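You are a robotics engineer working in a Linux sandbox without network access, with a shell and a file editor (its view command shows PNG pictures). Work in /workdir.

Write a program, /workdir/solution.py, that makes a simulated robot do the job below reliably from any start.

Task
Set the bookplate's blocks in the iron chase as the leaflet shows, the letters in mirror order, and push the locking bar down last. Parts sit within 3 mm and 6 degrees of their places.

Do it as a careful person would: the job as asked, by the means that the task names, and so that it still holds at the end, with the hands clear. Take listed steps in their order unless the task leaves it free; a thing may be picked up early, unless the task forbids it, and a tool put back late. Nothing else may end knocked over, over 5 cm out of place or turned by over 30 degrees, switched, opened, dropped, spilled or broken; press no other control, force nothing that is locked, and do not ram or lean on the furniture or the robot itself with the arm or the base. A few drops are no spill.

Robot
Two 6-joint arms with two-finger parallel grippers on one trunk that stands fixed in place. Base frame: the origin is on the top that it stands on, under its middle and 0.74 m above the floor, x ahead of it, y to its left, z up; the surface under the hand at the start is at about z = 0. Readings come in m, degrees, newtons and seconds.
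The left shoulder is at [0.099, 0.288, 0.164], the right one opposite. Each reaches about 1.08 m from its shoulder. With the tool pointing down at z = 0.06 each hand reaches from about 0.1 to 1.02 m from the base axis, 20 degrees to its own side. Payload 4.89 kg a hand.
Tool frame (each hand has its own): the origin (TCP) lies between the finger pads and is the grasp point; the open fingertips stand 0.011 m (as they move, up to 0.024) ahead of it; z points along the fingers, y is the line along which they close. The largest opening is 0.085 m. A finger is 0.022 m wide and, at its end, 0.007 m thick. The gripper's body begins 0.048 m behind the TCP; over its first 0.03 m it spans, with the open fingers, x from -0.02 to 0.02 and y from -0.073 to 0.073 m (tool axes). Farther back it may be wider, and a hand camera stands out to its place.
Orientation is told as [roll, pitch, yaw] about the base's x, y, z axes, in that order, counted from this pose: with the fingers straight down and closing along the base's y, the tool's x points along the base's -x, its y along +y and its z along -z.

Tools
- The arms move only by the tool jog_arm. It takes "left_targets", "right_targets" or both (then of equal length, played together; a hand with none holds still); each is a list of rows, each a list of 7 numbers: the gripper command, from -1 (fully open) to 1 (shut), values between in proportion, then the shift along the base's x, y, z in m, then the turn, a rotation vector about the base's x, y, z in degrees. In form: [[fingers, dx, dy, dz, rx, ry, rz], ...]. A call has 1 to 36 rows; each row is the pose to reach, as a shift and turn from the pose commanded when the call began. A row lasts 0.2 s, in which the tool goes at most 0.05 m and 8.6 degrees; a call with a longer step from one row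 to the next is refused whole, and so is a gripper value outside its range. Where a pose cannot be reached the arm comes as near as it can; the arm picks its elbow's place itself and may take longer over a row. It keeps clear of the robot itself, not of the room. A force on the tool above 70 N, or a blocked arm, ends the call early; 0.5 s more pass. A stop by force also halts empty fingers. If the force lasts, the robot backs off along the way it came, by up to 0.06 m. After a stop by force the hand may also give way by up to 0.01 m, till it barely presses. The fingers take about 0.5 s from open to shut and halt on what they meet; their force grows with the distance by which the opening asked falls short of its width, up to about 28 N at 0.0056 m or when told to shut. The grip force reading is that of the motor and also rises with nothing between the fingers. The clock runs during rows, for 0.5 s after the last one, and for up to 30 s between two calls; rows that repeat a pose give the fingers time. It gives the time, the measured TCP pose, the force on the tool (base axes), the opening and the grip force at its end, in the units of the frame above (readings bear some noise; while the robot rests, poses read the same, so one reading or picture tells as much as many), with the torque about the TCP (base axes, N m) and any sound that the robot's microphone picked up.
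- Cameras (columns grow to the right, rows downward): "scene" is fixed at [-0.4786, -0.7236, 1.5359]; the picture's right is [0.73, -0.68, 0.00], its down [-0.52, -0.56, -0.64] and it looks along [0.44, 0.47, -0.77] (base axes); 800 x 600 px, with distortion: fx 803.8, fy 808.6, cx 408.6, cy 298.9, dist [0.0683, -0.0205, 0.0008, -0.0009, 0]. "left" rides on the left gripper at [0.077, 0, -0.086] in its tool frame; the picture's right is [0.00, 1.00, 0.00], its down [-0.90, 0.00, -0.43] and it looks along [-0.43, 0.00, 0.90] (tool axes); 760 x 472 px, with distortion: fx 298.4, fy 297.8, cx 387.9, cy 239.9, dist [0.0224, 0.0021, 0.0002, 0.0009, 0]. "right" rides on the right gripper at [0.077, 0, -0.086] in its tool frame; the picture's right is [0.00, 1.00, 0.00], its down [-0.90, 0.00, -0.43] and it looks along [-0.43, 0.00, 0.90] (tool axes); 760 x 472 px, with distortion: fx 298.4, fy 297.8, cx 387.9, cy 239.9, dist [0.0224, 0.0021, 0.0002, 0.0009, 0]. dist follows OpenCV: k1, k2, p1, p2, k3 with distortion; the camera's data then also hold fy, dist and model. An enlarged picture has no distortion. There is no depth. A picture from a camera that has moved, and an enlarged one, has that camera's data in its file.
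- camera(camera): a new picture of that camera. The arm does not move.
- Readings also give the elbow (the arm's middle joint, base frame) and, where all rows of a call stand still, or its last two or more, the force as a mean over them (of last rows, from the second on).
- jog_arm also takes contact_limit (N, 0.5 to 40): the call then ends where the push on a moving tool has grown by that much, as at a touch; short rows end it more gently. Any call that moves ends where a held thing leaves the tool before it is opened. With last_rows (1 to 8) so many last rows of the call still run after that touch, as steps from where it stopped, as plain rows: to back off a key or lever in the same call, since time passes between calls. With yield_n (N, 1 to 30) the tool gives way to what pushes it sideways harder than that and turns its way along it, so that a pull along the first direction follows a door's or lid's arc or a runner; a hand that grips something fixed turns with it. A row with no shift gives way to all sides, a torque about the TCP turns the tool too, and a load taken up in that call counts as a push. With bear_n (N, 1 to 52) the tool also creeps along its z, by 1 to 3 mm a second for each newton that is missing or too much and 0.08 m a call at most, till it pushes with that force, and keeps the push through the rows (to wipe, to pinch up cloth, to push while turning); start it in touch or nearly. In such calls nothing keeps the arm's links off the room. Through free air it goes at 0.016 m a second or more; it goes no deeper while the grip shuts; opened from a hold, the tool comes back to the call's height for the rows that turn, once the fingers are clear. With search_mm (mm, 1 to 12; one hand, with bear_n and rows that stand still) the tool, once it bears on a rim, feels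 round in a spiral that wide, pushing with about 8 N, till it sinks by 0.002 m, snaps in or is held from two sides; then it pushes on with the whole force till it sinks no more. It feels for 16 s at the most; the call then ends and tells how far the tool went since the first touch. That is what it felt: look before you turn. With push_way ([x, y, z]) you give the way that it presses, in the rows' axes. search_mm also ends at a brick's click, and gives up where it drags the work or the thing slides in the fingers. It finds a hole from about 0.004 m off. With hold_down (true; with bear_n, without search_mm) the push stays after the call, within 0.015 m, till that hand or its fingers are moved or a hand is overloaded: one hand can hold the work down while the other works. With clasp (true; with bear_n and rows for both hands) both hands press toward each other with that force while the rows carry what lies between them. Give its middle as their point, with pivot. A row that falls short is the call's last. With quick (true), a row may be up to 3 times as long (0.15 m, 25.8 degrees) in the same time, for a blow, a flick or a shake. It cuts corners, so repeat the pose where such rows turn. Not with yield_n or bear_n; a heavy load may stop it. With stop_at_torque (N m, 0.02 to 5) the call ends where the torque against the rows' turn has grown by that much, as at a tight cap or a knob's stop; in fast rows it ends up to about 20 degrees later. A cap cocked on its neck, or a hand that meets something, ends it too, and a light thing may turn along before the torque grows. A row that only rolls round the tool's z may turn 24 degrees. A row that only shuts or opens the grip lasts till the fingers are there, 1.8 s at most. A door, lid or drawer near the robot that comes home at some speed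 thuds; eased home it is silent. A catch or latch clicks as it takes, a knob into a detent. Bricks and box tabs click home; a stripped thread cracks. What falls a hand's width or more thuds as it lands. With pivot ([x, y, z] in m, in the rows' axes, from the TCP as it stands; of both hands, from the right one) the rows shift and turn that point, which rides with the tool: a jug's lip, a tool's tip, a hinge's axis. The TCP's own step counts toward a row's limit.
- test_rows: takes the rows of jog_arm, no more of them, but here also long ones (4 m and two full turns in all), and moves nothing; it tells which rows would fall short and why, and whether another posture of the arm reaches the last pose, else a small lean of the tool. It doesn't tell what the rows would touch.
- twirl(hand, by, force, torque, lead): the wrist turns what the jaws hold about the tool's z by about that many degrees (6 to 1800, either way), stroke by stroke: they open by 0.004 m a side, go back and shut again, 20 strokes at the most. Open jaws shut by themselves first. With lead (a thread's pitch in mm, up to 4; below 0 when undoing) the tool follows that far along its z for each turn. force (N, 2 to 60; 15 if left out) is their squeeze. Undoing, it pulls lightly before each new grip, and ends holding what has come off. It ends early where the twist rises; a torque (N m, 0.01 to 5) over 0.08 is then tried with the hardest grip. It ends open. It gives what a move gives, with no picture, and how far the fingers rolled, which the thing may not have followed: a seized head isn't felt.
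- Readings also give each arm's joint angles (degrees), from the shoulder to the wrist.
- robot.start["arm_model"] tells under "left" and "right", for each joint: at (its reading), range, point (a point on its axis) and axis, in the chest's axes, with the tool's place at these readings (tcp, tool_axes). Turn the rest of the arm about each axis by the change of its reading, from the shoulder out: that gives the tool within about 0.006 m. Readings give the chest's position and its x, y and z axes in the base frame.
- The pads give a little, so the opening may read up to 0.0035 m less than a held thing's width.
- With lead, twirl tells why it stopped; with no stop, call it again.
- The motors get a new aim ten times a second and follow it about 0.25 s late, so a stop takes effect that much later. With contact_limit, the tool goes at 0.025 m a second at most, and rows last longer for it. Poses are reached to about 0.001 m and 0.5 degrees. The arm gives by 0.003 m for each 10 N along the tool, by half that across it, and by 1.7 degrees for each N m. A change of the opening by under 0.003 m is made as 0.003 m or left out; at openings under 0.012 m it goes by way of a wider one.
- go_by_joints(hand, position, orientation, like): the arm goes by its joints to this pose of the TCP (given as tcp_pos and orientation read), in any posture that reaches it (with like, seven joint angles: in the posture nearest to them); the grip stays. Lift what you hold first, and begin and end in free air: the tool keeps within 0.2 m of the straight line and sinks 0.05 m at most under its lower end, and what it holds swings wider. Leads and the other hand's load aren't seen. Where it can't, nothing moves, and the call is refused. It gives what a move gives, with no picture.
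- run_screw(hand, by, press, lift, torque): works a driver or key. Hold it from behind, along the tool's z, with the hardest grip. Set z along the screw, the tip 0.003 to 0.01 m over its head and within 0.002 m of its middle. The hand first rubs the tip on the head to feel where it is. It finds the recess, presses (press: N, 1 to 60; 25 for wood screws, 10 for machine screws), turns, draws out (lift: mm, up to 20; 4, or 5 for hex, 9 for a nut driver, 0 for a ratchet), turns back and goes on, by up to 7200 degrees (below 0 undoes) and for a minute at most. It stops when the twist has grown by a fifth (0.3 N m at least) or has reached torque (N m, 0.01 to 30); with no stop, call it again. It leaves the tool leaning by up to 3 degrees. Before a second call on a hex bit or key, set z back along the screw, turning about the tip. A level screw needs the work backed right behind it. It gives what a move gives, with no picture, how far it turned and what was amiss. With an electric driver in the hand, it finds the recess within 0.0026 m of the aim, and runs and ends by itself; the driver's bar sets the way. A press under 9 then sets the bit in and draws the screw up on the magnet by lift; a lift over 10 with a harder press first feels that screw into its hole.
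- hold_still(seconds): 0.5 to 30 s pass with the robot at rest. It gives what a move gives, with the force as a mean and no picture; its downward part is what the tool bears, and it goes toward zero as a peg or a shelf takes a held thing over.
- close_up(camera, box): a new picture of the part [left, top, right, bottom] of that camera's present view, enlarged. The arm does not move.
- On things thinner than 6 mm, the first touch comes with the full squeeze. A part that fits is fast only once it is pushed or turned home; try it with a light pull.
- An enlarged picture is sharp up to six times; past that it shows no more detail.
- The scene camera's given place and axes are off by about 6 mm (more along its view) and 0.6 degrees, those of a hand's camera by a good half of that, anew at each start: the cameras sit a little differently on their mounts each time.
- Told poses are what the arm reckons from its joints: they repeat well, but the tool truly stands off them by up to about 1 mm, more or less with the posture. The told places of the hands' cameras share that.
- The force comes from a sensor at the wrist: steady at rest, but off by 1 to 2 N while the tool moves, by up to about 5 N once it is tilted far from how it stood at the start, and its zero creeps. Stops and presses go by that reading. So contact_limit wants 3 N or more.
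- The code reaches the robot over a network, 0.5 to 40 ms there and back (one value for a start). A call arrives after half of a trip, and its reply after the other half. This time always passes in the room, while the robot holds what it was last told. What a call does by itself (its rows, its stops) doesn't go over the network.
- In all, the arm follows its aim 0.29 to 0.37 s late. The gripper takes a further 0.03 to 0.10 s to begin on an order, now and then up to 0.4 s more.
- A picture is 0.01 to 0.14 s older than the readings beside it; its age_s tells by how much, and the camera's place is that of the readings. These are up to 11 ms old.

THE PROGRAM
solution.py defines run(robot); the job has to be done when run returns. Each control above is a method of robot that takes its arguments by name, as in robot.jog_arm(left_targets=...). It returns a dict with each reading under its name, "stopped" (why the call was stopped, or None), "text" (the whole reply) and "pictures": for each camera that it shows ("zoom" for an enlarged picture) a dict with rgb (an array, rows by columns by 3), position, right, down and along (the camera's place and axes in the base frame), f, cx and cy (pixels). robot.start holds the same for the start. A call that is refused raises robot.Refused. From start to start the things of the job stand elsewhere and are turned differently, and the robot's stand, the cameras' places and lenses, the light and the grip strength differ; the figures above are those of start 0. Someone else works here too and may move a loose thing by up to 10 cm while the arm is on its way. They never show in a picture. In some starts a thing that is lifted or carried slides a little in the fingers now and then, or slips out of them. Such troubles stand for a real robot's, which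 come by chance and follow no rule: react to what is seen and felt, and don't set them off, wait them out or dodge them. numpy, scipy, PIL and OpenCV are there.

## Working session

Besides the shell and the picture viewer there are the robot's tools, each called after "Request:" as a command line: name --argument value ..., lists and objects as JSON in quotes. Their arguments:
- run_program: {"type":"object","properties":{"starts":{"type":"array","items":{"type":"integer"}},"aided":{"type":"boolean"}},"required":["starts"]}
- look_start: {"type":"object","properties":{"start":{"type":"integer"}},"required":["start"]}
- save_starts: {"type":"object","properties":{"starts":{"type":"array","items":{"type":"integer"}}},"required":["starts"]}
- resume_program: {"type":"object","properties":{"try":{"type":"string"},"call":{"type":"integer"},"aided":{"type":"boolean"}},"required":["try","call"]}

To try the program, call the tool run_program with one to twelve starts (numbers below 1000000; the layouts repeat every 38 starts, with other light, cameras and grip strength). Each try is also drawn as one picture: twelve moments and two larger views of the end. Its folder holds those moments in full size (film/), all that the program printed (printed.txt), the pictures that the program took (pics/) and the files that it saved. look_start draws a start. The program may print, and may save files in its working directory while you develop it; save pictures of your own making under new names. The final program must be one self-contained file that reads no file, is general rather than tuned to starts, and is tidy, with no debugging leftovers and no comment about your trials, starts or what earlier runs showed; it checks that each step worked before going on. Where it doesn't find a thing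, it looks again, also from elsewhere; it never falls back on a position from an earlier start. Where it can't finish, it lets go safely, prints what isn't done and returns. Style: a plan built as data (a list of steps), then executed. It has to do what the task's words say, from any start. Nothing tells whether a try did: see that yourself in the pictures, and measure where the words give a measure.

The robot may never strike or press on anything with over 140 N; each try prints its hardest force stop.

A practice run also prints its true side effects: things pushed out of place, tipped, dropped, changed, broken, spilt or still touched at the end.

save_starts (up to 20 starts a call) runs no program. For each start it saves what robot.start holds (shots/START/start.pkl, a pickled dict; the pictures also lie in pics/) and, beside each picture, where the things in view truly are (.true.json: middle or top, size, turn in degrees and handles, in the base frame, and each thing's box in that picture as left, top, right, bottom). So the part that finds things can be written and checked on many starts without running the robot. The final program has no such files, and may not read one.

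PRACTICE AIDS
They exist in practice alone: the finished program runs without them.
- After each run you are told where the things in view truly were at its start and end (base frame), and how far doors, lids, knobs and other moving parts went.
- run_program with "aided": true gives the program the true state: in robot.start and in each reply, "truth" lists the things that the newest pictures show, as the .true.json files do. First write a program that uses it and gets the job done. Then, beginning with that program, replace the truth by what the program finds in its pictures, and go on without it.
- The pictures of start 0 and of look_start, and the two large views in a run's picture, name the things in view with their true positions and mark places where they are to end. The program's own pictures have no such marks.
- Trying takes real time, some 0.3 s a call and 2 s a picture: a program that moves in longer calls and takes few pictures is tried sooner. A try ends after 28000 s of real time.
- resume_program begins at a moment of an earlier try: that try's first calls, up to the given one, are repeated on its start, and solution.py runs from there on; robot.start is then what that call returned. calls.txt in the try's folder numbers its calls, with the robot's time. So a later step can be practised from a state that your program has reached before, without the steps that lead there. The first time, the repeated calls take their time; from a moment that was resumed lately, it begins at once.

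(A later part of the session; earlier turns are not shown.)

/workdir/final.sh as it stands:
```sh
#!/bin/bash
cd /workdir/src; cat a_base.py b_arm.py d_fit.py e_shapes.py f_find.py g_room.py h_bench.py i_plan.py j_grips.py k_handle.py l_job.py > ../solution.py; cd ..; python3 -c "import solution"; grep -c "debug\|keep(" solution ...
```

```bash
cd /workdir && cat src/k_handle.py src/i_plan.py
```

```text
# ----------------------------------------------------------------------------------------------
# Lifting parts and laying them down
# ----------------------------------------------------------------------------------------------

HOVER = 35 * MM


def hovering(tool):
    """The pose from which the fingers go straight ahead to a grip."""
    return tool @ Pose(-Z * HOVER)


@dataclass
class Hold:
    """A block in a hand. seat is its pose in the tool's frame."""
    arm: Arm
    block: Block
    grip: Grip
    seat: Pose

    @property
    def pose(self):
        return self.arm.pose @ self.seat

    @property
    def load(self):
        return block_balls(self.block, self.seat)


class Handler(Bench):
    """Finds parts, lifts them and lays them down."""

    def __init__(self, robot):
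        super().__init__(robot)
        self.hold = None
        self.upsets = 0   # how often the present step has gone wrong
        self.fumbles = 0  # how many grips in a row have failed
        self.dice = np.random.default_rng(0)

    def whim(self):
        """A random addition to a cost, so that a way that has failed isn't chosen for ever."""
        return self.dice.uniform(0, max(0, self.upsets - 1))

    def find(self, block):
        """The part that is the block, or a fallen one that may turn out to be it."""
        family = family_of(block)
        for _ in range(4):
            for part in [part for part in self.loose if not part.score]:
                self.loose.remove(part)
                seen = self.inspect(part.pose.p, part.block.radius, [family_of(part.block)])
                if seen:
                    seen.snags = part.snags
            matches = [part for part in self.loose if part.block is block
                       or not part.upright and family_of(part.block) == family]
            if matches:
                return min(matches, key=lambda part: (part.snags, not part.upright, part.block is not block))
            if family not in self.lacking():
                self.loose = [part for part in self.loose if family_of(part.block) != family]
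            self.take_stock(self.survey())
        raise Trouble(f"the {block.name} block is not to be found")

    # -- picking up -----------------------------------------------------------------------------

    def approach(self, arm, tool, width, solids):
        """An opening with which the fingers can come down to a grip, and the joint angles there."""
        fits = [(18, 2), (12, 2), (8, 2)]  # (slack of the opening, room to spare) in mm
        if self.in_chase(tool.p):
            fits += [(8, 0.7), (5, 0.7), (8, -0.7), (5, -0.7)]
        shut = carried(tool, np.r_[gripper_balls(width), CAMERA_BALLS])
        if (np.linalg.norm((tool([0, 0, -0.24]) - arm.chain.base)[:2]) < 0.22
                or self.room(shut, solids) < (fits[-1][1] - 0.5) * MM):
            return None, None
        q, poses = arm.chain.solve(tool), [hovering(tool).between(tool, share) for share in (0, 0.4, 0.7, 1)]
        for slack, margin in np.array(fits) * MM if q is not None else ():
            if width + slack < FULL_OPENING and self.free(arm, poses, [q] * 4, width + slack, solids, margin):
                return width + slack, q
        return None, None

    def way_down(self, arm, tool, opening):
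        """A route to just before a grip that the robot allows with room to spare toward its base."""
        self.use(arm)
        arm.fingers = 1 - 2 * opening / FULL_OPENING
        spare = compass(heading(self.arms_for(tool.p)[0].chain.base - tool.p)) * 5 * MM
        beyond = [pose.shifted(spare) for pose in Arm.line(hovering(tool), tool, 12 * MM)]
        return self.way_to(arm, hovering(tool), beyond=beyond + [tool])

    def confirm(self, arm, part):
        """Looks from just above whether a part still lies as it did."""
        vertical = np.abs(part.up) > 0.5
        leeway = np.r_[np.where(vertical, 0.5 * MM, 5 * MM), np.where(vertical, 10, 1)]
        view = self.snap(arm, part.pose.p, 2.8 * part.block.radius)
        seen = fitted(part.block, part.pose, [view], leeway=leeway)
        shows = seen.fit > 0.4 or seen.likeness > 0.5 * part.likeness and (
            seen.fit > 0.15 or self.in_chase(part.pose.p))
        if self.upsets < 4 and (not shows or np.linalg.norm((seen.pose.p - part.pose.p)[:2]) > 4 * MM):
            raise Trouble(f"the {part.block.name} block no longer lies where it did")

    def pick(self, arm, part, grip, legs):
        tool = part.pose @ grip.tool
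        self.follow(arm, legs)
        self.loose.remove(part)
        self.confirm(arm, part)
        self.fumbles += 1
        touched = arm.feel(tool, 3 * MM, limit=5)
        if (tool.p - arm.pose.p) @ tool.R[:, 2] > 3 * MM:
            raise Trouble(f"the fingers met something on their way to the {part.block.name} block")
        if touched:
            arm.move(arm.pose.shifted(Z * 1 * MM))
        arm.open_to(0)
        if not grip.holds_at(arm.gap):
            raise Trouble(f"the fingers missed the {part.block.name} block")
        self.hold = Hold(arm, part.block, grip, arm.pose.inv() @ part.pose if touched else grip.tool.inv())
        self.fumbles = 0
        self.draw_out()
        arm.rise(20 * MM)

    def draw_out(self):
        """Moves the held block from under an arm's collar, where it would catch when lifted."""
        arm, start = self.hold.arm, self.hold.arm.pose
        hand, load = carried(start, gripper_balls(arm.gap)), carried(start, self.hold.load)
        balls, solids = np.r_[hand, load], self.solids()
        if self.collar_room(balls) > 6 * MM:
            return
        lift = np.clip(COLLAR_HEIGHTS[0] - 7 * MM - load[:, 2].max(), 0, 9 * MM)
        outward = heading(self.hold.pose.p - self.arms_for(self.hold.pose.p)[0].chain.base)
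        ways = [Z * lift + compass(outward + aside) * far for far in np.arange(12, 50, 4) * MM
                for aside in (0, 25, -25, 50, -50)]
        ways = [way for way in ways if self.collar_room(balls[:, :3] + way) > 6 * MM]
        way = max(ways, key=lambda way: min(0.0, self.room(balls + np.r_[way, 0], solids)), default=Z * lift)
        lifted = start.shifted(Z * np.clip(self.elbow_room(arm, hand, arm.q) - 3 * MM, 0, lift))
        arm.play([lifted] + arm.line(lifted, start.shifted(way), 3 * MM), contact_limit=8)

    # -- laying down ----------------------------------------------------------------------------

    def let_go(self, by):
        arm, self.hold = self.hold.arm, None
        arm.open_to(arm.gap + by)
        arm.rise(HOVER)

    def clearings(self, near, solids):
        """Free places on the table and on the boards, as (x, y, height), the best first."""
        spots = np.stack(np.meshgrid(np.arange(0.14, 0.47, 0.02), np.arange(-0.5, 0.51, 0.02), [0.0]),
                         -1).reshape(-1, 3)
        edge = np.full(len(spots), 1.0)
        for board in self.boards:
            spots[board.covers(spots), 2] = BOARD_HEIGHT
            beyond = np.abs(board.pose.inv()(spots))[:, :2] - board.half[:2]
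            edge = np.minimum(edge, np.abs(beyond.max(axis=1)))
        things = [solid for solid in solids if all(solid is not board for board in self.boards)]
        space = np.min([solid.distance(spots + Z * 5 * MM) for solid in things], axis=0)
        reach = np.min([np.linalg.norm(spots - arm.chain.base, axis=1) for arm in self.arms], axis=0)
        good = (edge > 25 * MM) & (space > 36 * MM) & (reach > 0.2) & (self.leaflet.distance(spots) > 0.08)
        cost = (np.linalg.norm(spots - near, axis=1) - 6 * np.minimum(space, 0.07)
                - 3 * np.minimum(edge, 0.04) + 0.2 * (reach < 0.29))
        return spots[good][np.argsort(cost[good])]

    def handy(self, part, solids):
        """Whether a part that lay so could be taken up for its next move."""
        grips = setting_grips(part.block) if part.upright else [
            way.grip for way in rightings(part) if 15 < way.cost < 17 or way.cost < 3]
        return any(self.approach(arm, part.pose @ grip.tool, grip.width, solids)[0]
                   for arm in self.arms for grip in grips)

    def landings(self, arm, block, transfer, start, solids):
        """Poses on free places in which a block can be let go."""
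        grip, axes = transfer.grip, turning(transfer.up, Z) @ transfer.tilt
        lying = Pose(-Z * (block.corners @ axes[2]).min(), axes)
        hand = np.r_[gripper_balls(grip.width + 16 * MM), gripper_balls(grip.width), CAMERA_BALLS]
        if self.room(carried(lying @ grip.tool, hand), []) < 2 * MM:
            return
        footprint = lying(block_balls(block, Pose())[:, :3]) * [1, 1, 0]
        halo = footprint + np.sign(footprint) * 10 * MM + Z * 3 * MM
        now = heading((start.R @ (axes @ grip.tool.R).T)[:, 0])
        for spot in self.clearings(start.p * [1, 1, 0], solids)[:160:2]:
            for spin in (0, 45, -45, 90, -90, 135, -135, 180):
                place = Pose(spot, turn(Z, now + spin))
                pose, tool, core = place @ lying, place @ lying @ grip.tool, place(footprint * 0.8)
                if (np.linalg.norm((tool([0, 0, -0.24]) - arm.chain.base)[:2]) < 0.27
                        or spot[2] > 0 and not any(board.covers(core).all() for board in self.boards)
                        or self.room(np.c_[place(halo), np.zeros(len(halo))], solids) < 2.5 * MM
                        or self.room(carried(tool, hand), solids) < 2 * MM):
                    continue
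                q = arm.chain.solve(tool)
                if (q is not None and arm.chain.solve(tool.shifted(Z * 0.2), q) is not None
                        and self.free(arm, [tool], [q], grip.width, solids, 2 * MM)
                        and self.handy(Part(block, Pose(pose.p, pose.R @ transfer.tilt.T)), solids)):
                    yield pose

    def put_down(self, transfer):
        """Lays the held block on a free place."""
        arm, block = self.hold.arm, self.hold.block
        for pose in itertools.islice(self.landings(arm, block, transfer, arm.pose, self.solids()), 20):
            tool = pose @ transfer.grip.tool
            legs = self.way_to(arm, tool.shifted(Z * 20 * MM), self.hold.load, beyond=[tool])
            if legs:
                self.follow(arm, legs)
                arm.feel(tool.shifted(-Z * 8 * MM), 1.5 * MM)
                self.let_go(16 * MM)
                self.loose.append(Part(block, Pose(pose.p, pose.R @ transfer.tilt.T)))
                return
        raise Trouble("there is no free place to lay a block on")

    def restage(self, part):
        """Stands a part up, or moves it to where it is easier to take. Returns whether it did."""
        solids = self.solids(but=part)
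        for kind in (rightings, shifts):
            options = {arm: [] for arm in self.arms_for(part.pose.p)}
            for transfer, (rank, arm) in itertools.product(kind(part), enumerate(options)):
                tool = part.pose @ transfer.grip.tool
                opening, q = self.approach(arm, tool, transfer.grip.width, solids)
                if opening:
                    hand = carried(tool, np.r_[gripper_balls(opening), CAMERA_BALLS])
                    tight = max(0, 14 - self.elbow_room(arm, hand, q) / MM)
                    cost = (transfer.cost + 3 * tight + 15 * rank - (opening - transfer.grip.width) / MM
                            + 15 * self.whim())
                    options[arm].append((cost, transfer, tool, opening))
            for arm in sorted(options, key=lambda arm: min([math.inf] + [way[0] for way in options[arm]])):
                for _, transfer, tool, opening in sorted(options[arm], key=lambda way: way[0])[:30]:
                    if next(self.landings(arm, part.block, transfer, tool, solids), None):
                        legs = self.way_down(arm, tool, opening)
                        if legs:
                            self.pick(arm, part, transfer.grip, legs)
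                            self.put_down(transfer)
                            return True
        return False

    def make_handy(self, part):
        """Restages a part, or else a neighbour that may be in the fingers' way."""
        near = sorted(self.loose, key=lambda other: np.linalg.norm(other.pose.p - part.pose.p))
        for other in near[:3]:
            if (np.linalg.norm(other.pose.p - part.pose.p) < part.block.radius + other.block.radius + 0.05
                    and self.restage(other)):
                return
        part.snags, part.score = part.snags + 1, 0.0
        raise Trouble(f"the {part.block.name} block can't be gripped where it lies")

    def clear_hands(self):
        """Lays down what is held, and raises the hand."""
        for arm in [arm for arm in self.arms if arm not in self.parked]:
            if self.hold and self.hold.grip.holds_at(arm.gap):
                arm.rise(max(0.01, 0.04 - arm.pose(self.hold.load[:, :3])[:, 2].min()))
                up = Part(self.hold.block, self.hold.pose).up
                self.put_down(Transfer(0, Grip(self.hold.seat.inv(), arm.gap), up, np.eye(3)))
            else:
                if arm.fingers > 0.99 and arm.gap > 3 * MM:
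                    arm.open_to(arm.gap + 8 * MM)
                arm.rise(max(0.0, 0.09 - arm.pose.p[2]))
        self.hold = None


# ----------------------------------------------------------------------------------------------
# The plan
# ----------------------------------------------------------------------------------------------

@dataclass(eq=False)
class Step:
    """Something to do with one block at (u, v) in the chase; u runs to the right, v to the head."""
    way: str
    block: Block
    u: float
    v: float

    @property
    def place(self):
        return Pose([self.u, self.v, Chase.FLOOR + self.block.half[2]])

    def __str__(self):
        return f"{self.way} {self.block.name}"


def row(head, *entries):
    """The steps for a row of (way, block) from right to left, under the line v = head (mm)."""
    steps, right = [], Chase.INNER[0] - 0.2 * MM
    for way, name in entries:
        block = BLOCKS[name]
        steps.append(Step(way, block, right - block.half[0], head * MM - block.half[1]))
        right -= 2 * block.half[0] + 0.05 * MM
    return steps


# "slide" a block up to its right neighbour; "drop" the last one of a row into the gap that is left;
# "lay" the strip and push it up; "fit" the bar into its channel; "press" it down.
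PLAN = [*row(60.4, ("slide", "flower"), ("slide", "fern"), ("drop", "flower")),
        *row(8.3, ("lay", "strip")),
        *row(-5.8, ("slide", "E"), ("slide", "X"), ("slide", "space"), ("slide", "L"), ("slide", "I"),
             ("slide", "B"), ("slide", "R"), ("slide", "I"), ("drop", "S")),
        *row(-39.9, ("fit", "bar")),
        *row(-39.9, ("press", "bar"))]
```

```bash
cd /workdir && ./final.sh && python3 tmp/lint.py; wc -l solution.py; cp solution.py tmp/final_031.py; rm -rf tmp/src_031; cp -r src tmp/src_031; grep -n "debug\|_before\|pickle\|truth" solution.py; df -h /workdir | tail -1
```

```text
0
4098d67c9321bd195363fb8ed68d5494  solution.py
undefined []
unused []
attr stored only set()
long [] lines 2416
2416 solution.py
/dev/vda        252G   11G   71G  14% /
```

Request:
run_program --starts '[132,133,134,135,136,137,138,139,140,141,162,165]'

```text
start 132: the program ran to its end; ended at 1244 s after 768 calls; force stops 0; side effects: none; picture: runs/031_start132/film.png
truly, at the start (base frame, m): iron chase middle [0.256, 0.006, 0.009], turned 175.0 degrees; letter e block middle [0.41, 0.159, 0.01], turned -114.0 degrees; letter x block middle [0.264, 0.198, 0.02], turned 73.0 degrees; blank space block middle [0.139, 0.223, 0.01], turned 96.0 degrees; letter i block middle [0.307, 0.203, 0.02], turned -180.0 degrees; letter b block middle [0.278, 0.406, 0.01], turned 156.0 degrees; letter r block middle [0.348, 0.392, 0.016], turned -174.0 degrees; letter s block middle [0.385, 0.273, 0.02], turned -115.0 degrees; fern block middle [0.35, -0.133, 0.02], turned -157.0 degrees; flower block middle [0.455, -0.299, 0.02], turned 42.0 degrees; flower block middle [0.364, -0.228, 0.02], turned 133.0 degrees; spacing strip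 middle [0.281, -0.177, 0.015], turned -97.0 degrees; locking bar middle [0.143, -0.199, 0.02], turned 80.0 degrees; bookplate leaflet middle [0.588, 0.05, 0.133], turned -92.0 degrees; block board middle [0.335, -0.2, 0.004], turned -90.0 degrees; type board middle [0.325, 0.28, 0.004], turned -90.0 degrees
truly, at the end (base frame, m): iron chase middle [0.256, 0.006, 0.009], turned 175.0 degrees; letter e block middle [0.189, 0.035, 0.018], turned 175.0 degrees; letter x block middle [0.21, 0.033, 0.018], turned 175.0 degrees; blank space block middle [0.228, 0.031, 0.016], turned -5.0 degrees; letter l block middle [0.244, 0.029, 0.018], turned 175.0 degrees; letter i block middle [0.258, 0.028, 0.018], turned 175.0 degrees; letter b block middle [0.275, 0.026, 0.018], turned 175.0 degrees; letter r block middle [0.296, 0.024, 0.018], turned 175.0 degrees; letter i block middle [0.313, 0.023, 0.018], turned -5.0 degrees; letter s block middle [0.327, 0.022, 0.018], turned 175.0 degrees; fern block middle [0.252, -0.029, 0.018], turned 175.0 degrees; flower block middle [0.199, -0.024, 0.018], turned 175.0 degrees; flower block middle [0.306, -0.034, 0.018], turned 175.0 degrees; spacing strip middle [0.256, 0.004, 0.013], turned -5.0 degrees; locking bar middle [0.261, 0.055, 0.026], turned 175.0 degrees
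Trying again: stopped in row 2 (right hand): the held thing left the tool; the commanded pose is now the measured one
Trying again: the E block no longer lies where it did
All blocks are set and the bar is locked.

start 133: the program ran to its end; ended at 1058 s after 639 calls; force stops 0; side effects: none; picture: runs/031_start133/film.png
truly, at the start (base frame, m): iron chase middle [0.342, 0.042, 0.009], turned 125.0 degrees; letter e block middle [0.273, 0.401, 0.01], turned -83.0 degrees; letter x block middle [0.351, 0.285, 0.02], turned 61.0 degrees; blank space block middle [0.141, 0.249, 0.01], turned -156.0 degrees; letter i block middle [0.294, 0.216, 0.02], turned -43.0 degrees; letter b block middle [0.427, 0.369, 0.02], turned 27.0 degrees; letter r block middle [0.436, 0.266, 0.02], turned -175.0 degrees; letter i block middle [0.248, 0.28, 0.02], turned -88.0 degrees; letter s block middle [0.266, 0.326, 0.02], turned -69.0 degrees; fern block middle [0.345, -0.219, 0.02], turned -120.0 degrees; flower block middle [0.431, -0.149, 0.02], turned -96.0 degrees; flower block middle [0.427, -0.259, 0.02], turned -88.0 degrees; spacing strip middle [0.3, -0.136, 0.015], turned 8.0 degrees; locking bar middle [0.221, -0.266, 0.028], turned 77.0 degrees; bookplate leaflet middle [0.6, 0.041, 0.133], turned -86.0 degrees; type board middle [0.322, 0.28, 0.004], turned -90.0 degrees
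truly, at the end (base frame, m): iron chase middle [0.342, 0.042, 0.009], turned 125.0 degrees; letter e block middle [0.32, 0.111, 0.018], turned 125.0 degrees; letter x block middle [0.332, 0.094, 0.018], turned 125.0 degrees; blank space block middle [0.343, 0.079, 0.016], turned 125.0 degrees; letter l block middle [0.352, 0.066, 0.018], turned 125.0 degrees; letter i block middle [0.392, 0.01, 0.018], turned -55.0 degrees; letter b block middle [0.369, 0.041, 0.018], turned 125.0 degrees; letter r block middle [0.382, 0.024, 0.018], turned 125.0 degrees; letter i block middle [0.36, 0.054, 0.018], turned -55.0 degrees; letter s block middle [0.4, -0.002, 0.018], turned 125.0 degrees; fern block middle [0.313, 0.022, 0.018], turned 125.0 degrees; flower block middle [0.282, 0.066, 0.018], turned -55.0 degrees; flower block middle [0.344, -0.022, 0.018], turned -55.0 degrees; spacing strip middle [0.34, 0.041, 0.013], turned -55.0 degrees; locking bar middle [0.382, 0.07, 0.026], turned 125.0 degrees
All blocks are set and the bar is locked.

start 134: the program ran to its end; ended at 1426 s after 839 calls; force stops 0; side effects: none; picture: runs/031_start134/film.png
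truly, at the start (base frame, m): iron chase middle [0.3, 0.022, 0.009], turned -98.0 degrees; letter e block middle [0.399, 0.168, 0.017], turned 155.0 degrees; letter x block middle [0.417, 0.376, 0.02], turned 180.0 degrees; blank space block middle [0.214, 0.263, 0.018], turned 10.0 degrees; letter l block middle [0.202, 0.404, 0.009], turned -108.0 degrees; letter i block middle [0.38, 0.235, 0.02], turned -33.0 degrees; letter b block middle [0.322, 0.342, 0.02], turned 48.0 degrees; letter r block middle [0.289, 0.41, 0.011], turned 71.0 degrees; letter i block middle [0.197, 0.336, 0.017], turned -77.0 degrees; letter s block middle [0.344, 0.185, 0.02], turned -36.0 degrees; fern block middle [0.478, -0.283, 0.018], turned 118.0 degrees; flower block middle [0.423, -0.177, 0.02], turned 78.0 degrees; flower block middle [0.386, -0.309, 0.018], turned 105.0 degrees; spacing strip middle [0.28, -0.2, 0.015], turned -92.0 degrees; locking bar middle [0.25, -0.338, 0.01], turned -4.0 degrees; bookplate leaflet middle [0.599, -0.001, 0.133], turned -91.0 degrees
truly, at the end (base frame, m): iron chase middle [0.301, 0.022, 0.009], turned -98.0 degrees; letter e block middle [0.269, -0.044, 0.018], turned -98.0 degrees; letter x block middle [0.272, -0.023, 0.018], turned -98.0 degrees; blank space block middle [0.275, -0.004, 0.016], turned -98.0 degrees; letter i block middle [0.38, 0.235, 0.02], turned -33.0 degrees; letter b block middle [0.322, 0.342, 0.02], turned 48.0 degrees; letter s block middle [0.344, 0.185, 0.02], turned -36.0 degrees; fern block middle [0.335, 0.016, 0.018], turned -98.0 degrees; flower block middle [0.328, -0.037, 0.018], turned 82.0 degrees; flower block middle [0.343, 0.07, 0.018], turned 82.0 degrees; spacing strip middle [0.303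, 0.022, 0.013], turned -98.0 degrees
Trying again: stopped in row 10 (right hand): the held thing left the tool; the commanded pose is now the measured one
Trying again: stopped in row 5 (right hand): the held thing left the tool; the commanded pose is now the measured one
Trying again: stopped in row 3 (right hand): the held thing left the tool; the commanded pose is now the measured one
Trying again: the fingers met something on their way to the L block
Trying again: the fingers met something on their way to the L block
Trying again: the fingers met something on their way to the L block
Trying again: the fingers met something on their way to the L block
Trying again: the fingers met something on their way to the L block
Trying again: the fingers met something on their way to the L block
Trying again: the fingers met something on their way to the L block
Stopped: the attempts to slide L are used up
Not done: slide L, slide I, slide B, slide R, slide I, drop S, fit bar, press bar

start 135: the program ran to its end; ended at 1104 s after 687 calls; force stops 0; side effects: none; picture: runs/031_start135/film.png
truly, at the start (base frame, m): iron chase middle [0.325, 0.057, 0.009], turned -87.0 degrees; letter e block middle [0.28, 0.289, 0.02], turned 126.0 degrees; letter x block middle [0.412, 0.206, 0.02], turned -55.0 degrees; blank space block middle [0.166, 0.237, 0.01], turned -75.0 degrees; letter i block middle [0.449, 0.381, 0.017], turned -159.0 degrees; letter b block middle [0.44, 0.285, 0.02], turned 87.0 degrees; letter r block middle [0.318, 0.369, 0.02], turned -75.0 degrees; letter s block middle [0.349, 0.271, 0.02], turned 19.0 degrees; fern block middle [0.341, -0.206, 0.02], turned -83.0 degrees; flower block middle [0.422, -0.149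, 0.02], turned -92.0 degrees; flower block middle [0.39, -0.299, 0.02], turned -40.0 degrees; spacing strip middle [0.274, -0.208, 0.015], turned -90.0 degrees; locking bar middle [0.164, -0.239, 0.025], turned 13.0 degrees; bookplate leaflet middle [0.606, -0.034, 0.133], turned -83.0 degrees; type board middle [0.338, 0.273, 0.004], turned -90.0 degrees; block board middle [0.329, -0.206, 0.004], turned -88.0 degrees
truly, at the end (base frame, m): iron chase middle [0.325, 0.057, 0.009], turned -87.0 degrees; letter e block middle [0.306, -0.013, 0.018], turned -87.0 degrees; letter x block middle [0.305, 0.008, 0.018], turned -87.0 degrees; blank space block middle [0.304, 0.026, 0.016], turned -87.0 degrees; letter l block middle [0.304, 0.042, 0.018], turned -87.0 degrees; letter i block middle [0.303, 0.057, 0.018], turned 93.0 degrees; letter b block middle [0.302, 0.073, 0.018], turned -87.0 degrees; letter r block middle [0.301, 0.094, 0.018], turned -87.0 degrees; letter i block middle [0.3, 0.111, 0.018], turned -87.0 degrees; letter s block middle [0.3, 0.125, 0.018], turned -87.0 degrees; fern block middle [0.36, 0.059, 0.018], turned -87.0 degrees; flower block middle [0.363, 0.005, 0.018], turned -87.0 degrees; flower block middle [0.357, 0.113, 0.018], turned 93.0 degrees; spacing strip middle [0.327, 0.057, 0.013], turned -87.0 degrees; locking bar middle [0.276, 0.055, 0.026], turned 93.0 degrees
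Trying again: the X block no longer lies where it did
All blocks are set and the bar is locked.

start 136: the program ran to its end; ended at 1376 s after 884 calls; force stops 0; side effects: none; picture: runs/031_start136/film.png
truly, at the start (base frame, m): iron chase middle [0.269, 0.056, 0.009], turned -91.0 degrees; letter e block middle [0.331, 0.245, 0.02], turned -57.0 degrees; letter x block middle [0.353, 0.349, 0.02], turned -60.0 degrees; blank space block middle [0.251, 0.218, 0.018], turned -87.0 degrees; letter i block middle [0.403, 0.39, 0.017], turned 159.0 degrees; letter b block middle [0.376, 0.299, 0.02], turned 110.0 degrees; letter r block middle [0.454, 0.222, 0.017], turned 95.0 degrees; letter i block middle [0.185, 0.348, 0.006], turned 79.0 degrees; letter s block middle [0.392, 0.17, 0.017], turned 21.0 degrees; fern block middle [0.34, -0.122, 0.02], turned 7.0 degrees; flower block middle [0.427, -0.184, 0.02], turned 179.0 degrees; flower block middle [0.39, -0.293, 0.02], turned 171.0 degrees; spacing strip middle [0.28, -0.2, 0.015], turned -92.0 degrees; locking bar middle [0.129, -0.212, 0.02], turned -50.0 degrees; bookplate leaflet middle [0.607, 0.072, 0.133], turned -89.0 degrees; block board middle [0.335, -0.2, 0.004], turned -90.0 degrees
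truly, at the end (base frame, m): iron chase middle [0.27, 0.056, 0.009], turned -91.0 degrees; letter e block middle [0.246, -0.013, 0.018], turned -91.0 degrees; letter x block middle [0.246, 0.008, 0.018], turned -91.0 degrees; blank space block middle [0.247, 0.027, 0.016], turned -91.0 degrees; letter l block middle [0.247, 0.042, 0.018], turned -91.0 degrees; letter i block middle [0.247, 0.057, 0.018], turned 89.0 degrees; letter b block middle [0.248, 0.073, 0.018], turned -91.0 degrees; letter r block middle [0.248, 0.094, 0.018], turned -91.0 degrees; letter i block middle [0.248, 0.111, 0.018], turned 89.0 degrees; letter s block middle [0.249, 0.126, 0.018], turned -91.0 degrees; fern block middle [0.304, 0.055, 0.018], turned -91.0 degrees; flower block middle [0.305, 0.109, 0.018], turned -91.0 degrees; flower block middle [0.303, 0.001, 0.018], turned -91.0 degrees; spacing strip middle [0.271, 0.056, 0.013], turned -91.0 degrees; locking bar middle [0.221, 0.057, 0.027], turned -91.0 degrees
Trying again: stopped in row 3 (right hand): the held thing left the tool; the commanded pose is now the measured one
Trying again: stopped in row 3 (right hand): the held thing left the tool; the commanded pose is now the measured one
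Trying again: stopped in row 12 (right hand): the held thing left the tool; the commanded pose is now the measured one
Trying again: the B block no longer lies where it did
Trying again: stopped in row 21 (left hand): the held thing left the tool; the commanded pose is now the measured one
Trying again: the S block met nothing at its place
All blocks are set and the bar is locked.

start 137: the program ran to its end; ended at 1087 s after 677 calls; force stops 0; side effects: none; picture: runs/031_start137/film.png
truly, at the start (base frame, m): iron chase middle [0.254, -0.04, 0.009], turned 174.0 degrees; letter e block middle [0.325, 0.274, 0.02], turned 163.0 degrees; letter x block middle [0.386, 0.278, 0.02], turned 131.0 degrees; blank space block middle [0.201, 0.168, 0.018], turned -87.0 degrees; letter i block middle [0.232, 0.349, 0.006], turned -82.0 degrees; letter b block middle [0.224, 0.207, 0.02], turned 126.0 degrees; letter r block middle [0.345, 0.133, 0.02], turned -179.0 degrees; letter i block middle [0.076, 0.248, 0.012], turned 148.0 degrees; letter s block middle [0.215, 0.134, 0.02], turned -72.0 degrees; fern block middle [0.294, -0.257, 0.02], turned -87.0 degrees; flower block middle [0.38, -0.221, 0.02], turned 64.0 degrees; flower block middle [0.325, -0.356, 0.02], turned -45.0 degrees; spacing strip middle [0.227, -0.254, 0.015], turned -94.0 degrees; locking bar middle [0.115, -0.266, 0.025], turned 10.0 degrees; bookplate leaflet middle [0.561, 0.071, 0.133], turned -96.0 degrees
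truly, at the end (base frame, m): iron chase middle [0.254, -0.041, 0.009], turned 174.0 degrees; letter e block middle [0.187, -0.01, 0.018], turned 174.0 degrees; letter x block middle [0.208, -0.013, 0.018], turned 174.0 degrees; blank space block middle [0.227, -0.015, 0.016], turned 174.0 degrees; letter l block middle [0.242, -0.017, 0.018], turned 174.0 degrees; letter i block middle [0.311, -0.025, 0.018], turned 174.0 degrees; letter b block middle [0.273, -0.02, 0.018], turned 174.0 degrees; letter r block middle [0.294, -0.023, 0.018], turned 174.0 degrees; letter i block middle [0.257, -0.018, 0.018], turned 174.0 degrees; letter s block middle [0.325, -0.026, 0.018], turned 174.0 degrees; fern block middle [0.249, -0.075, 0.018], turned 174.0 degrees; flower block middle [0.303, -0.081, 0.018], turned 174.0 degrees; flower block middle [0.196, -0.069, 0.018], turned -6.0 degrees; spacing strip middle [0.254, -0.042, 0.013], turned -6.0 degrees; locking bar middle [0.259, 0.008, 0.026], turned -6.0 degrees
Trying again: the flower block no longer lies where it did
All blocks are set and the bar is locked.

start 138: the program ran to its end; ended at 1136 s after 683 calls; force stops 0; side effects: none; picture: runs/031_start138/film.png
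truly, at the start (base frame, m): iron chase middle [0.377, 0.029, 0.009], turned 104.0 degrees; letter e block middle [0.291, 0.332, 0.02], turned 118.0 degrees; letter x block middle [0.409, 0.213, 0.02], turned 47.0 degrees; blank space block middle [0.217, 0.253, 0.018], turned -17.0 degrees; letter l block middle [0.145, 0.316, 0.012], turned -138.0 degrees; letter i block middle [0.282, 0.158, 0.006], turned 59.0 degrees; letter b block middle [0.434, 0.261, 0.02], turned -72.0 degrees; letter r block middle [0.435, 0.327, 0.02], turned 126.0 degrees; letter i block middle [0.235, 0.392, 0.016], turned 7.0 degrees; letter s block middle [0.317, 0.404, 0.008], turned 108.0 degrees; fern block middle [0.345, -0.224, 0.02], turned -88.0 degrees; flower block middle [0.441, -0.22, 0.02], turned 12.0 degrees; flower block middle [0.454, -0.308, 0.018], turned -19.0 degrees; locking bar middle [0.126, -0.249, 0.02], turned -71.0 degrees; bookplate leaflet middle [0.607, 0.094, 0.133], turned -91.0 degrees; block board middle [0.323, -0.2, 0.004], turned -90.0 degrees
truly, at the end (base frame, m): iron chase middle [0.377, 0.029, 0.009], turned 104.0 degrees; letter e block middle [0.382, 0.102, 0.018], turned 104.0 degrees; letter x block middle [0.387, 0.081, 0.018], turned 104.0 degrees; blank space block middle [0.392, 0.063, 0.016], turned -76.0 degrees; letter l block middle [0.396, 0.048, 0.018], turned 104.0 degrees; letter i block middle [0.412, -0.019, 0.018], turned 104.0 degrees; letter b block middle [0.403, 0.018, 0.018], turned 104.0 degrees; letter r block middle [0.408, -0.003, 0.018], turned 104.0 degrees; letter i block middle [0.399, 0.034, 0.018], turned -76.0 degrees; letter s block middle [0.415, -0.033, 0.018], turned 104.0 degrees; fern block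 middle [0.343, 0.021, 0.018], turned 104.0 degrees; flower block middle [0.356, -0.031, 0.018], turned 104.0 degrees; flower block middle [0.331, 0.073, 0.018], turned 104.0 degrees; spacing strip middle [0.376, 0.029, 0.013], turned -76.0 degrees; locking bar middle [0.426, 0.041, 0.026], turned -76.0 degrees
All blocks are set and the bar is locked.

start 139: the program ran to its end; ended at 1056 s after 639 calls; force stops 0; side effects: none; picture: runs/031_start139/film.png
truly, at the start (base frame, m): iron chase middle [0.199, -0.016, 0.009], turned 119.0 degrees; letter e block middle [0.419, 0.18, 0.01], turned 78.0 degrees; letter x block middle [0.292, 0.229, 0.02], turned -119.0 degrees; letter i block middle [0.37, 0.137, 0.02], turned -13.0 degrees; letter b block middle [0.325, 0.164, 0.02], turned -130.0 degrees; letter r block middle [0.25, 0.324, 0.02], turned 8.0 degrees; letter i block middle [0.195, 0.297, 0.02], turned -145.0 degrees; letter s block middle [0.241, 0.173, 0.02], turned -98.0 degrees; fern block middle [0.299, -0.256, 0.02], turned -82.0 degrees; flower block middle [0.396, -0.256, 0.02], turned 129.0 degrees; flower block middle [0.426, -0.331, 0.019], turned -89.0 degrees; spacing strip middle [0.219, -0.196, 0.015], turned -174.0 degrees; locking bar middle [0.105, -0.295, 0.025], turned 163.0 degrees; bookplate leaflet middle [0.573, -0.029, 0.133], turned -93.0 degrees; type board middle [0.275, 0.23, 0.004], turned -90.0 degrees; block board middle [0.287, -0.257, 0.004], turned -87.0 degrees
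truly, at the end (base frame, m): iron chase middle [0.199, -0.016, 0.009], turned 119.0 degrees; letter e block middle [0.185, 0.056, 0.018], turned 119.0 degrees; letter x block middle [0.195, 0.037, 0.018], turned 119.0 degrees; blank space block middle [0.204, 0.021, 0.016], turned 119.0 degrees; letter l block middle [0.211, 0.007, 0.018], turned 119.0 degrees; letter i block middle [0.218, -0.006, 0.018], turned -61.0 degrees; letter b block middle [0.226, -0.02, 0.018], turned 119.0 degrees; letter r block middle [0.236, -0.039, 0.018], turned 119.0 degrees; letter i block middle [0.244, -0.054, 0.018], turned 119.0 degrees; letter s block middle [0.251, -0.066, 0.018], turned 119.0 degrees; fern block middle [0.168, -0.032, 0.018], turned 119.0 degrees; flower block middle [0.142, 0.015, 0.018], turned 119.0 degrees; flower block middle [0.194, -0.08, 0.018], turned -61.0 degrees; spacing strip middle [0.197, -0.017, 0.013], turned -61.0 degrees; locking bar middle [0.242, 0.008, 0.026], turned 118.0 degrees
All blocks are set and the bar is locked.

start 140: the program ran to its end; ended at 1029 s after 653 calls; force stops 0; side effects: none; picture: runs/031_start140/film.png
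truly, at the start (base frame, m): iron chase middle [0.307, 0.105, 0.009], turned -82.0 degrees; letter e block middle [0.283, 0.403, 0.02], turned 142.0 degrees; letter x block middle [0.342, 0.31, 0.02], turned 99.0 degrees; blank space block middle [0.215, 0.289, 0.018], turned 104.0 degrees; letter l block middle [0.227, 0.425, 0.02], turned 34.0 degrees; letter i block middle [0.417, 0.377, 0.02], turned -36.0 degrees; letter b block middle [0.333, 0.393, 0.02], turned -175.0 degrees; letter r block middle [0.474, 0.325, 0.011], turned -169.0 degrees; letter i block middle [0.138, 0.327, 0.012], turned -166.0 degrees; letter s block middle [0.29, 0.291, 0.02], turned 19.0 degrees; fern block middle [0.35, -0.058, 0.02], turned 97.0 degrees; flower block middle [0.368, -0.208, 0.02], turned -137.0 degrees; flower block middle [0.458, -0.196, 0.02], turned -30.0 degrees; spacing strip middle [0.274, -0.195, 0.015], turned -98.0 degrees; locking bar middle [0.132, -0.237, 0.02], turned -125.0 degrees; bookplate leaflet middle [0.605, 0.106, 0.133], turned -91.0 degrees
truly, at the end (base frame, m): iron chase middle [0.308, 0.105, 0.009], turned -82.0 degrees; letter e block middle [0.296, 0.033, 0.018], turned -82.0 degrees; letter x block middle [0.293, 0.054, 0.018], turned -82.0 degrees; blank space block middle [0.29, 0.073, 0.016], turned 98.0 degrees; letter l block middle [0.288, 0.088, 0.018], turned -82.0 degrees; letter i block middle [0.286, 0.103, 0.018], turned -82.0 degrees; letter b block middle [0.283, 0.119, 0.018], turned -82.0 degrees; letter r block middle [0.28, 0.14, 0.018], turned -82.0 degrees; letter i block middle [0.278, 0.157, 0.018], turned -82.0 degrees; letter s block middle [0.276, 0.171, 0.018], turned -82.0 degrees; fern block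 middle [0.342, 0.11, 0.018], turned -82.0 degrees; flower block middle [0.335, 0.163, 0.018], turned -82.0 degrees; flower block middle [0.35, 0.056, 0.018], turned -82.0 degrees; spacing strip middle [0.31, 0.105, 0.013], turned -82.0 degrees; locking bar middle [0.259, 0.098, 0.026], turned -82.0 degrees
All blocks are set and the bar is locked.

start 141: the program ran to its end; ended at 1001 s after 655 calls; force stops 0; side effects: none; picture: runs/031_start141/film.png
truly, at the start (base frame, m): iron chase middle [0.322, 0.042, 0.009], turned -94.0 degrees; letter e block middle [0.378, 0.163, 0.01], turned -56.0 degrees; letter x block middle [0.458, 0.311, 0.017], turned -76.0 degrees; blank space block middle [0.251, 0.218, 0.018], turned -87.0 degrees; letter l block middle [0.243, 0.317, 0.02], turned -123.0 degrees; letter b block middle [0.379, 0.354, 0.02], turned 2.0 degrees; letter r block middle [0.398, 0.293, 0.02], turned 133.0 degrees; letter i block middle [0.212, 0.271, 0.02], turned -68.0 degrees; letter s block middle [0.382, 0.232, 0.02], turned -76.0 degrees; fern block middle [0.339, -0.207, 0.02], turned 156.0 degrees; flower block middle [0.428, -0.17, 0.02], turned -93.0 degrees; flower block middle [0.341, -0.302, 0.02], turned 161.0 degrees; spacing strip middle [0.281, -0.228, 0.015], turned -91.0 degrees; locking bar middle [0.139, -0.25, 0.024], turned -171.0 degrees; bookplate leaflet middle [0.592, 0.074, 0.133], turned -89.0 degrees; type board middle [0.325, 0.28, 0.004], turned -90.0 degrees
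truly, at the end (base frame, m): iron chase middle [0.322, 0.041, 0.009], turned -94.0 degrees; letter e block middle [0.295, -0.026, 0.018], turned -94.0 degrees; letter x block middle [0.296, -0.005, 0.018], turned -94.0 degrees; blank space block middle [0.298, 0.013, 0.016], turned -94.0 degrees; letter l block middle [0.299, 0.029, 0.018], turned -94.0 degrees; letter i block middle [0.304, 0.098, 0.018], turned 86.0 degrees; letter b block middle [0.301, 0.06, 0.018], turned -94.0 degrees; letter r block middle [0.303, 0.081, 0.018], turned -94.0 degrees; letter i block middle [0.3, 0.044, 0.018], turned -94.0 degrees; letter s block middle [0.305, 0.112, 0.018], turned -94.0 degrees; fern block middle [0.357, 0.039, 0.018], turned -94.0 degrees; flower block middle [0.353, -0.015, 0.018], turned -94.0 degrees; flower block middle [0.36, 0.093, 0.018], turned -94.0 degrees; spacing strip middle [0.324, 0.041, 0.013], turned -94.0 degrees; locking bar middle [0.273, 0.045, 0.027], turned -94.0 degrees
All blocks are set and the bar is locked.

start 162: the program ran to its end; ended at 1353 s after 851 calls; force stops 0; side effects: none; picture: runs/031_start162/film.png
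truly, at the start (base frame, m): iron chase middle [0.266, 0.038, 0.009], turned -87.0 degrees; letter e block middle [0.433, 0.238, 0.02], turned 47.0 degrees; letter x block middle [0.432, 0.368, 0.02], turned 126.0 degrees; blank space block middle [0.165, 0.256, 0.01], turned -131.0 degrees; letter l block middle [0.249, 0.318, 0.02], turned -107.0 degrees; letter i block middle [0.456, 0.316, 0.016], turned -89.0 degrees; letter b block middle [0.383, 0.182, 0.02], turned -53.0 degrees; letter r block middle [0.312, 0.231, 0.02], turned -155.0 degrees; letter i block middle [0.152, 0.372, 0.012], turned 118.0 degrees; letter s block middle [0.298, 0.172, 0.017], turned 159.0 degrees; fern block middle [0.347, -0.25, 0.02], turned 57.0 degrees; flower block middle [0.364, -0.132, 0.02], turned 178.0 degrees; flower block middle [0.453, -0.168, 0.02], turned 155.0 degrees; spacing strip middle [0.28, -0.2, 0.015], turned -92.0 degrees; locking bar middle [0.178, -0.28, 0.026], turned 41.0 degrees; bookplate leaflet middle [0.606, 0.04, 0.133], turned -91.0 degrees
truly, at the end (base frame, m): iron chase middle [0.266, 0.038, 0.009], turned -87.0 degrees; letter e block middle [0.248, -0.033, 0.018], turned -87.0 degrees; letter x block middle [0.246, -0.011, 0.018], turned -87.0 degrees; blank space block middle [0.245, 0.007, 0.016], turned -87.0 degrees; letter l block middle [0.245, 0.023, 0.018], turned -87.0 degrees; letter i block middle [0.241, 0.092, 0.018], turned 93.0 degrees; letter b block middle [0.243, 0.054, 0.018], turned -87.0 degrees; letter r block middle [0.242, 0.075, 0.018], turned -87.0 degrees; letter i block middle [0.244, 0.037, 0.018], turned 93.0 degrees; letter s block middle [0.241, 0.106, 0.018], turned -87.0 degrees; fern block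 middle [0.301, 0.039, 0.018], turned -87.0 degrees; flower block middle [0.298, 0.093, 0.018], turned -87.0 degrees; flower block middle [0.304, -0.014, 0.018], turned 93.0 degrees; spacing strip middle [0.268, 0.038, 0.013], turned -87.0 degrees; locking bar middle [0.217, 0.035, 0.026], turned 93.0 degrees
Trying again: stopped in row 3 (right hand): the held thing left the tool; the commanded pose is now the measured one
The E block is not in its place.
Trying again: stopped in row 12 (left hand): the held thing left the tool; the commanded pose is now the measured one
Trying again: the X block no longer lies where it did
Trying again: stopped in row 4 (left hand): the held thing left the tool; the commanded pose is now the measured one
All blocks are set and the bar is locked.

start 165: the program ran to its end; ended at 999 s after 633 calls; force stops 0; side effects: none; picture: runs/031_start165/film.png
truly, at the start (base frame, m): iron chase middle [0.289, 0.036, 0.009], turned 170.0 degrees; letter e block middle [0.349, 0.276, 0.02], turned -131.0 degrees; letter x block middle [0.262, 0.189, 0.02], turned -51.0 degrees; blank space block middle [0.132, 0.238, 0.01], turned 55.0 degrees; letter l block middle [0.242, 0.361, 0.02], turned 38.0 degrees; letter i block middle [0.328, 0.218, 0.02], turned -24.0 degrees; letter b block middle [0.309, 0.333, 0.02], turned -48.0 degrees; letter r block middle [0.285, 0.276, 0.02], turned 18.0 degrees; letter s block middle [0.41, 0.32, 0.02], turned 79.0 degrees; fern block middle [0.338, -0.143, 0.02], turned -37.0 degrees; flower block middle [0.421, -0.124, 0.02], turned -92.0 degrees; flower block middle [0.426, -0.291, 0.017], turned 73.0 degrees; spacing strip middle [0.274, -0.186, 0.015], turned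 -90.0 degrees; locking bar middle [0.159, -0.263, 0.02], turned -60.0 degrees; bookplate leaflet middle [0.617, -0.048, 0.133], turned -92.0 degrees; block board middle [0.329, -0.183, 0.004], turned -88.0 degrees
truly, at the end (base frame, m): iron chase middle [0.288, 0.036, 0.009], turned 170.0 degrees; letter e block middle [0.224, 0.07, 0.018], turned 170.0 degrees; letter x block middle [0.245, 0.067, 0.018], turned 170.0 degrees; blank space block middle [0.263, 0.063, 0.016], turned -10.0 degrees; letter l block middle [0.279, 0.06, 0.018], turned 170.0 degrees; letter i block middle [0.293, 0.058, 0.018], turned -10.0 degrees; letter b block middle [0.309, 0.055, 0.018], turned 170.0 degrees; letter r block middle [0.33, 0.051, 0.018], turned 170.0 degrees; letter i block middle [0.347, 0.048, 0.018], turned 170.0 degrees; letter s block middle [0.36, 0.045, 0.018], turned 170.0 degrees; fern block middle [0.282, 0.002, 0.018], turned 170.0 degrees; flower block middle [0.229, 0.011, 0.018], turned -10.0 degrees; flower block middle [0.335, -0.008, 0.018], turned 170.0 degrees; spacing strip middle [0.288, 0.034, 0.013], turned -10.0 degrees; locking bar middle [0.297, 0.084, 0.026], turned -10.0 degrees
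Trying again: the flower block no longer lies where it did
All blocks are set and the bar is locked.
```

View /workdir/runs/031_start134/film.png

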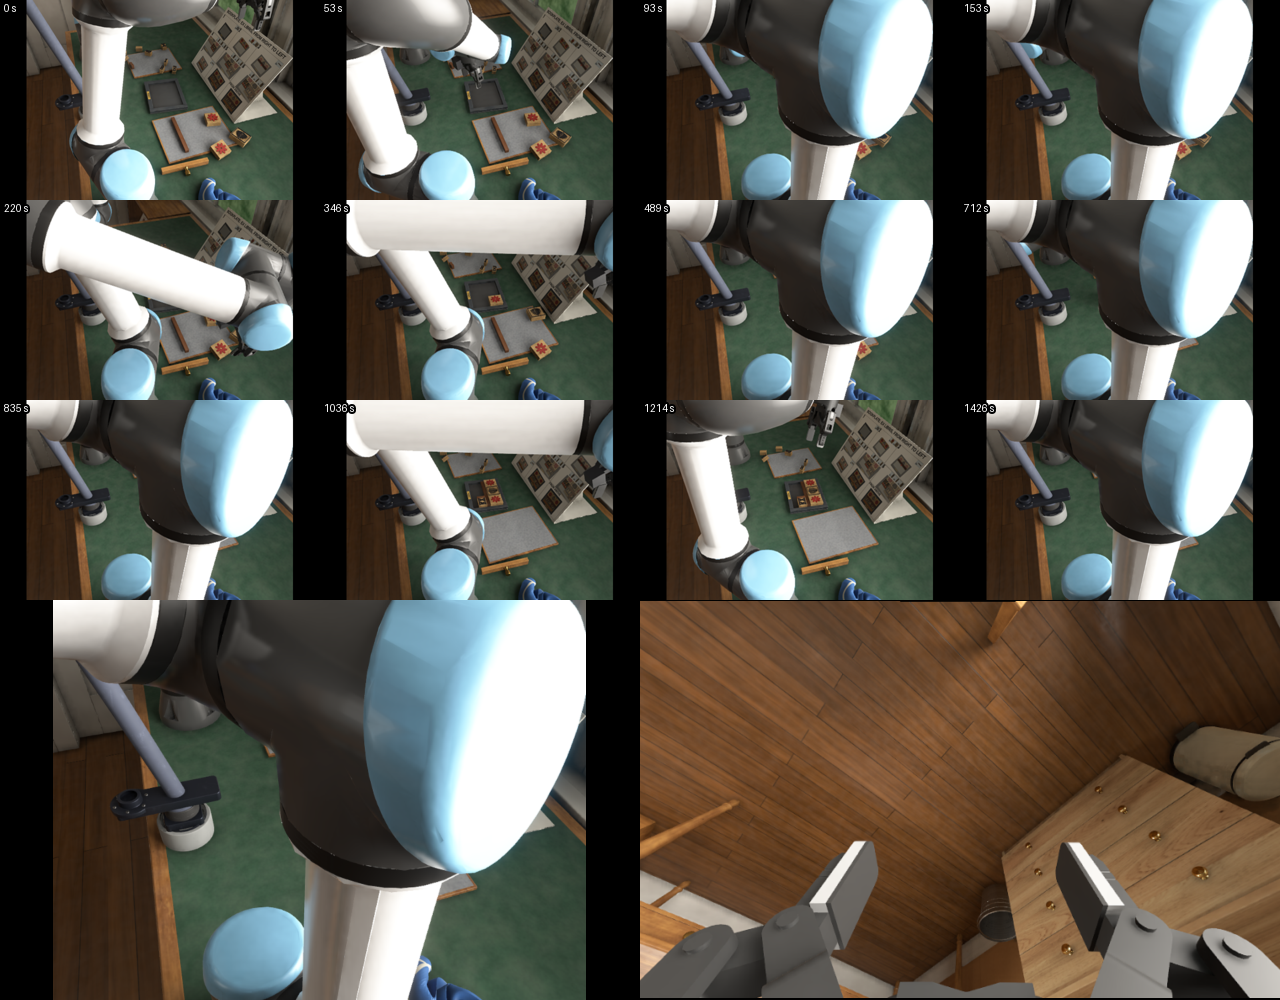

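```bash
cd /workdir; ls runs/031_start134; ls runs/031_start134/pics | wc -l; wc -l runs/031_start134/calls.txt; sed -n 380,470p runs/031_start134/calls.txt | cut -c1-220
```

```text
calls.txt
film
film.png
pics
printed.txt
solution.py
380
839 runs/031_start134/calls.txt
380 602.8 s test_rows
381 604.6 s jog_arm
382 604.6 s close_up
383 604.7 s test_rows
384 606.3 s jog_arm
385 606.3 s close_up
386 606.8 s test_rows
387 609.4 s jog_arm
388 609.5 s close_up
389 612.7 s jog_arm
390 614.1 s jog_arm
391 615.3 s jog_arm
392 615.4 s test_rows
393 616.5 s jog_arm
394 618.8 s jog_arm
395 619.8 s jog_arm
396 619.8 s close_up
397 619.9 s close_up
398 620.9 s jog_arm
399 623.1 s jog_arm
400 626.3 s jog_arm
401 631.2 s jog_arm
402 632.2 s jog_arm
403 635.9 s jog_arm
404 637.1 s jog_arm
405 639.5 s jog_arm
406 641.0 s jog_arm
407 642.4 s jog_arm
408 642.4 s test_rows
409 645.6 s jog_arm
410 649.8 s jog_arm
411 653.3 s jog_arm
412 656.1 s jog_arm
413 657.1 s jog_arm
414 658.5 s jog_arm
415 658.6 s test_rows
416 660.6 s jog_arm
417 660.6 s close_up
418 660.7 s test_rows
419 662.3 s jog_arm
420 662.3 s close_up
421 662.8 s test_rows
422 667.8 s jog_arm
423 668.8 s jog_arm
424 675.2 s jog_arm
425 681.7 s jog_arm
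426 681.7 s test_rows
427 684.9 s jog_arm
428 685.0 s close_up
429 688.2 s jog_arm
430 689.6 s jog_arm
431 690.9 s jog_arm
432 691.0 s test_rows
433 692.0 s jog_arm
434 695.8 s jog_arm
435 696.8 s jog_arm
436 696.8 s close_up
437 696.9 s close_up
438 698.0 s jog_arm
439 701.8 s jog_arm
440 702.8 s jog_arm
441 706.6 s jog_arm
442 707.6 s jog_arm
443 710.6 s jog_arm
444 711.6 s jog_arm
445 713.3 s jog_arm
446 714.9 s jog_arm
447 716.3 s jog_arm
448 717.7 s jog_arm
449 717.7 s test_rows
450 719.7 s jog_arm
451 719.8 s close_up
452 719.8 s test_rows
453 721.5 s jog_arm
454 721.5 s close_up
455 722.3 s test_rows
456 725.4 s jog_arm
457 725.4 s close_up
458 728.6 s jog_arm
459 730.0 s jog_arm
460 731.3 s jog_arm
461 731.4 s test_rows
462 732.4 s jog_arm
463 735.8 s jog_arm
464 736.8 s jog_arm
465 736.8 s close_up
466 736.9 s close_up
467 737.9 s jog_arm
468 741.8 s jog_arm
469 745.5 s jog_arm
470 746.5 s jog_arm
```

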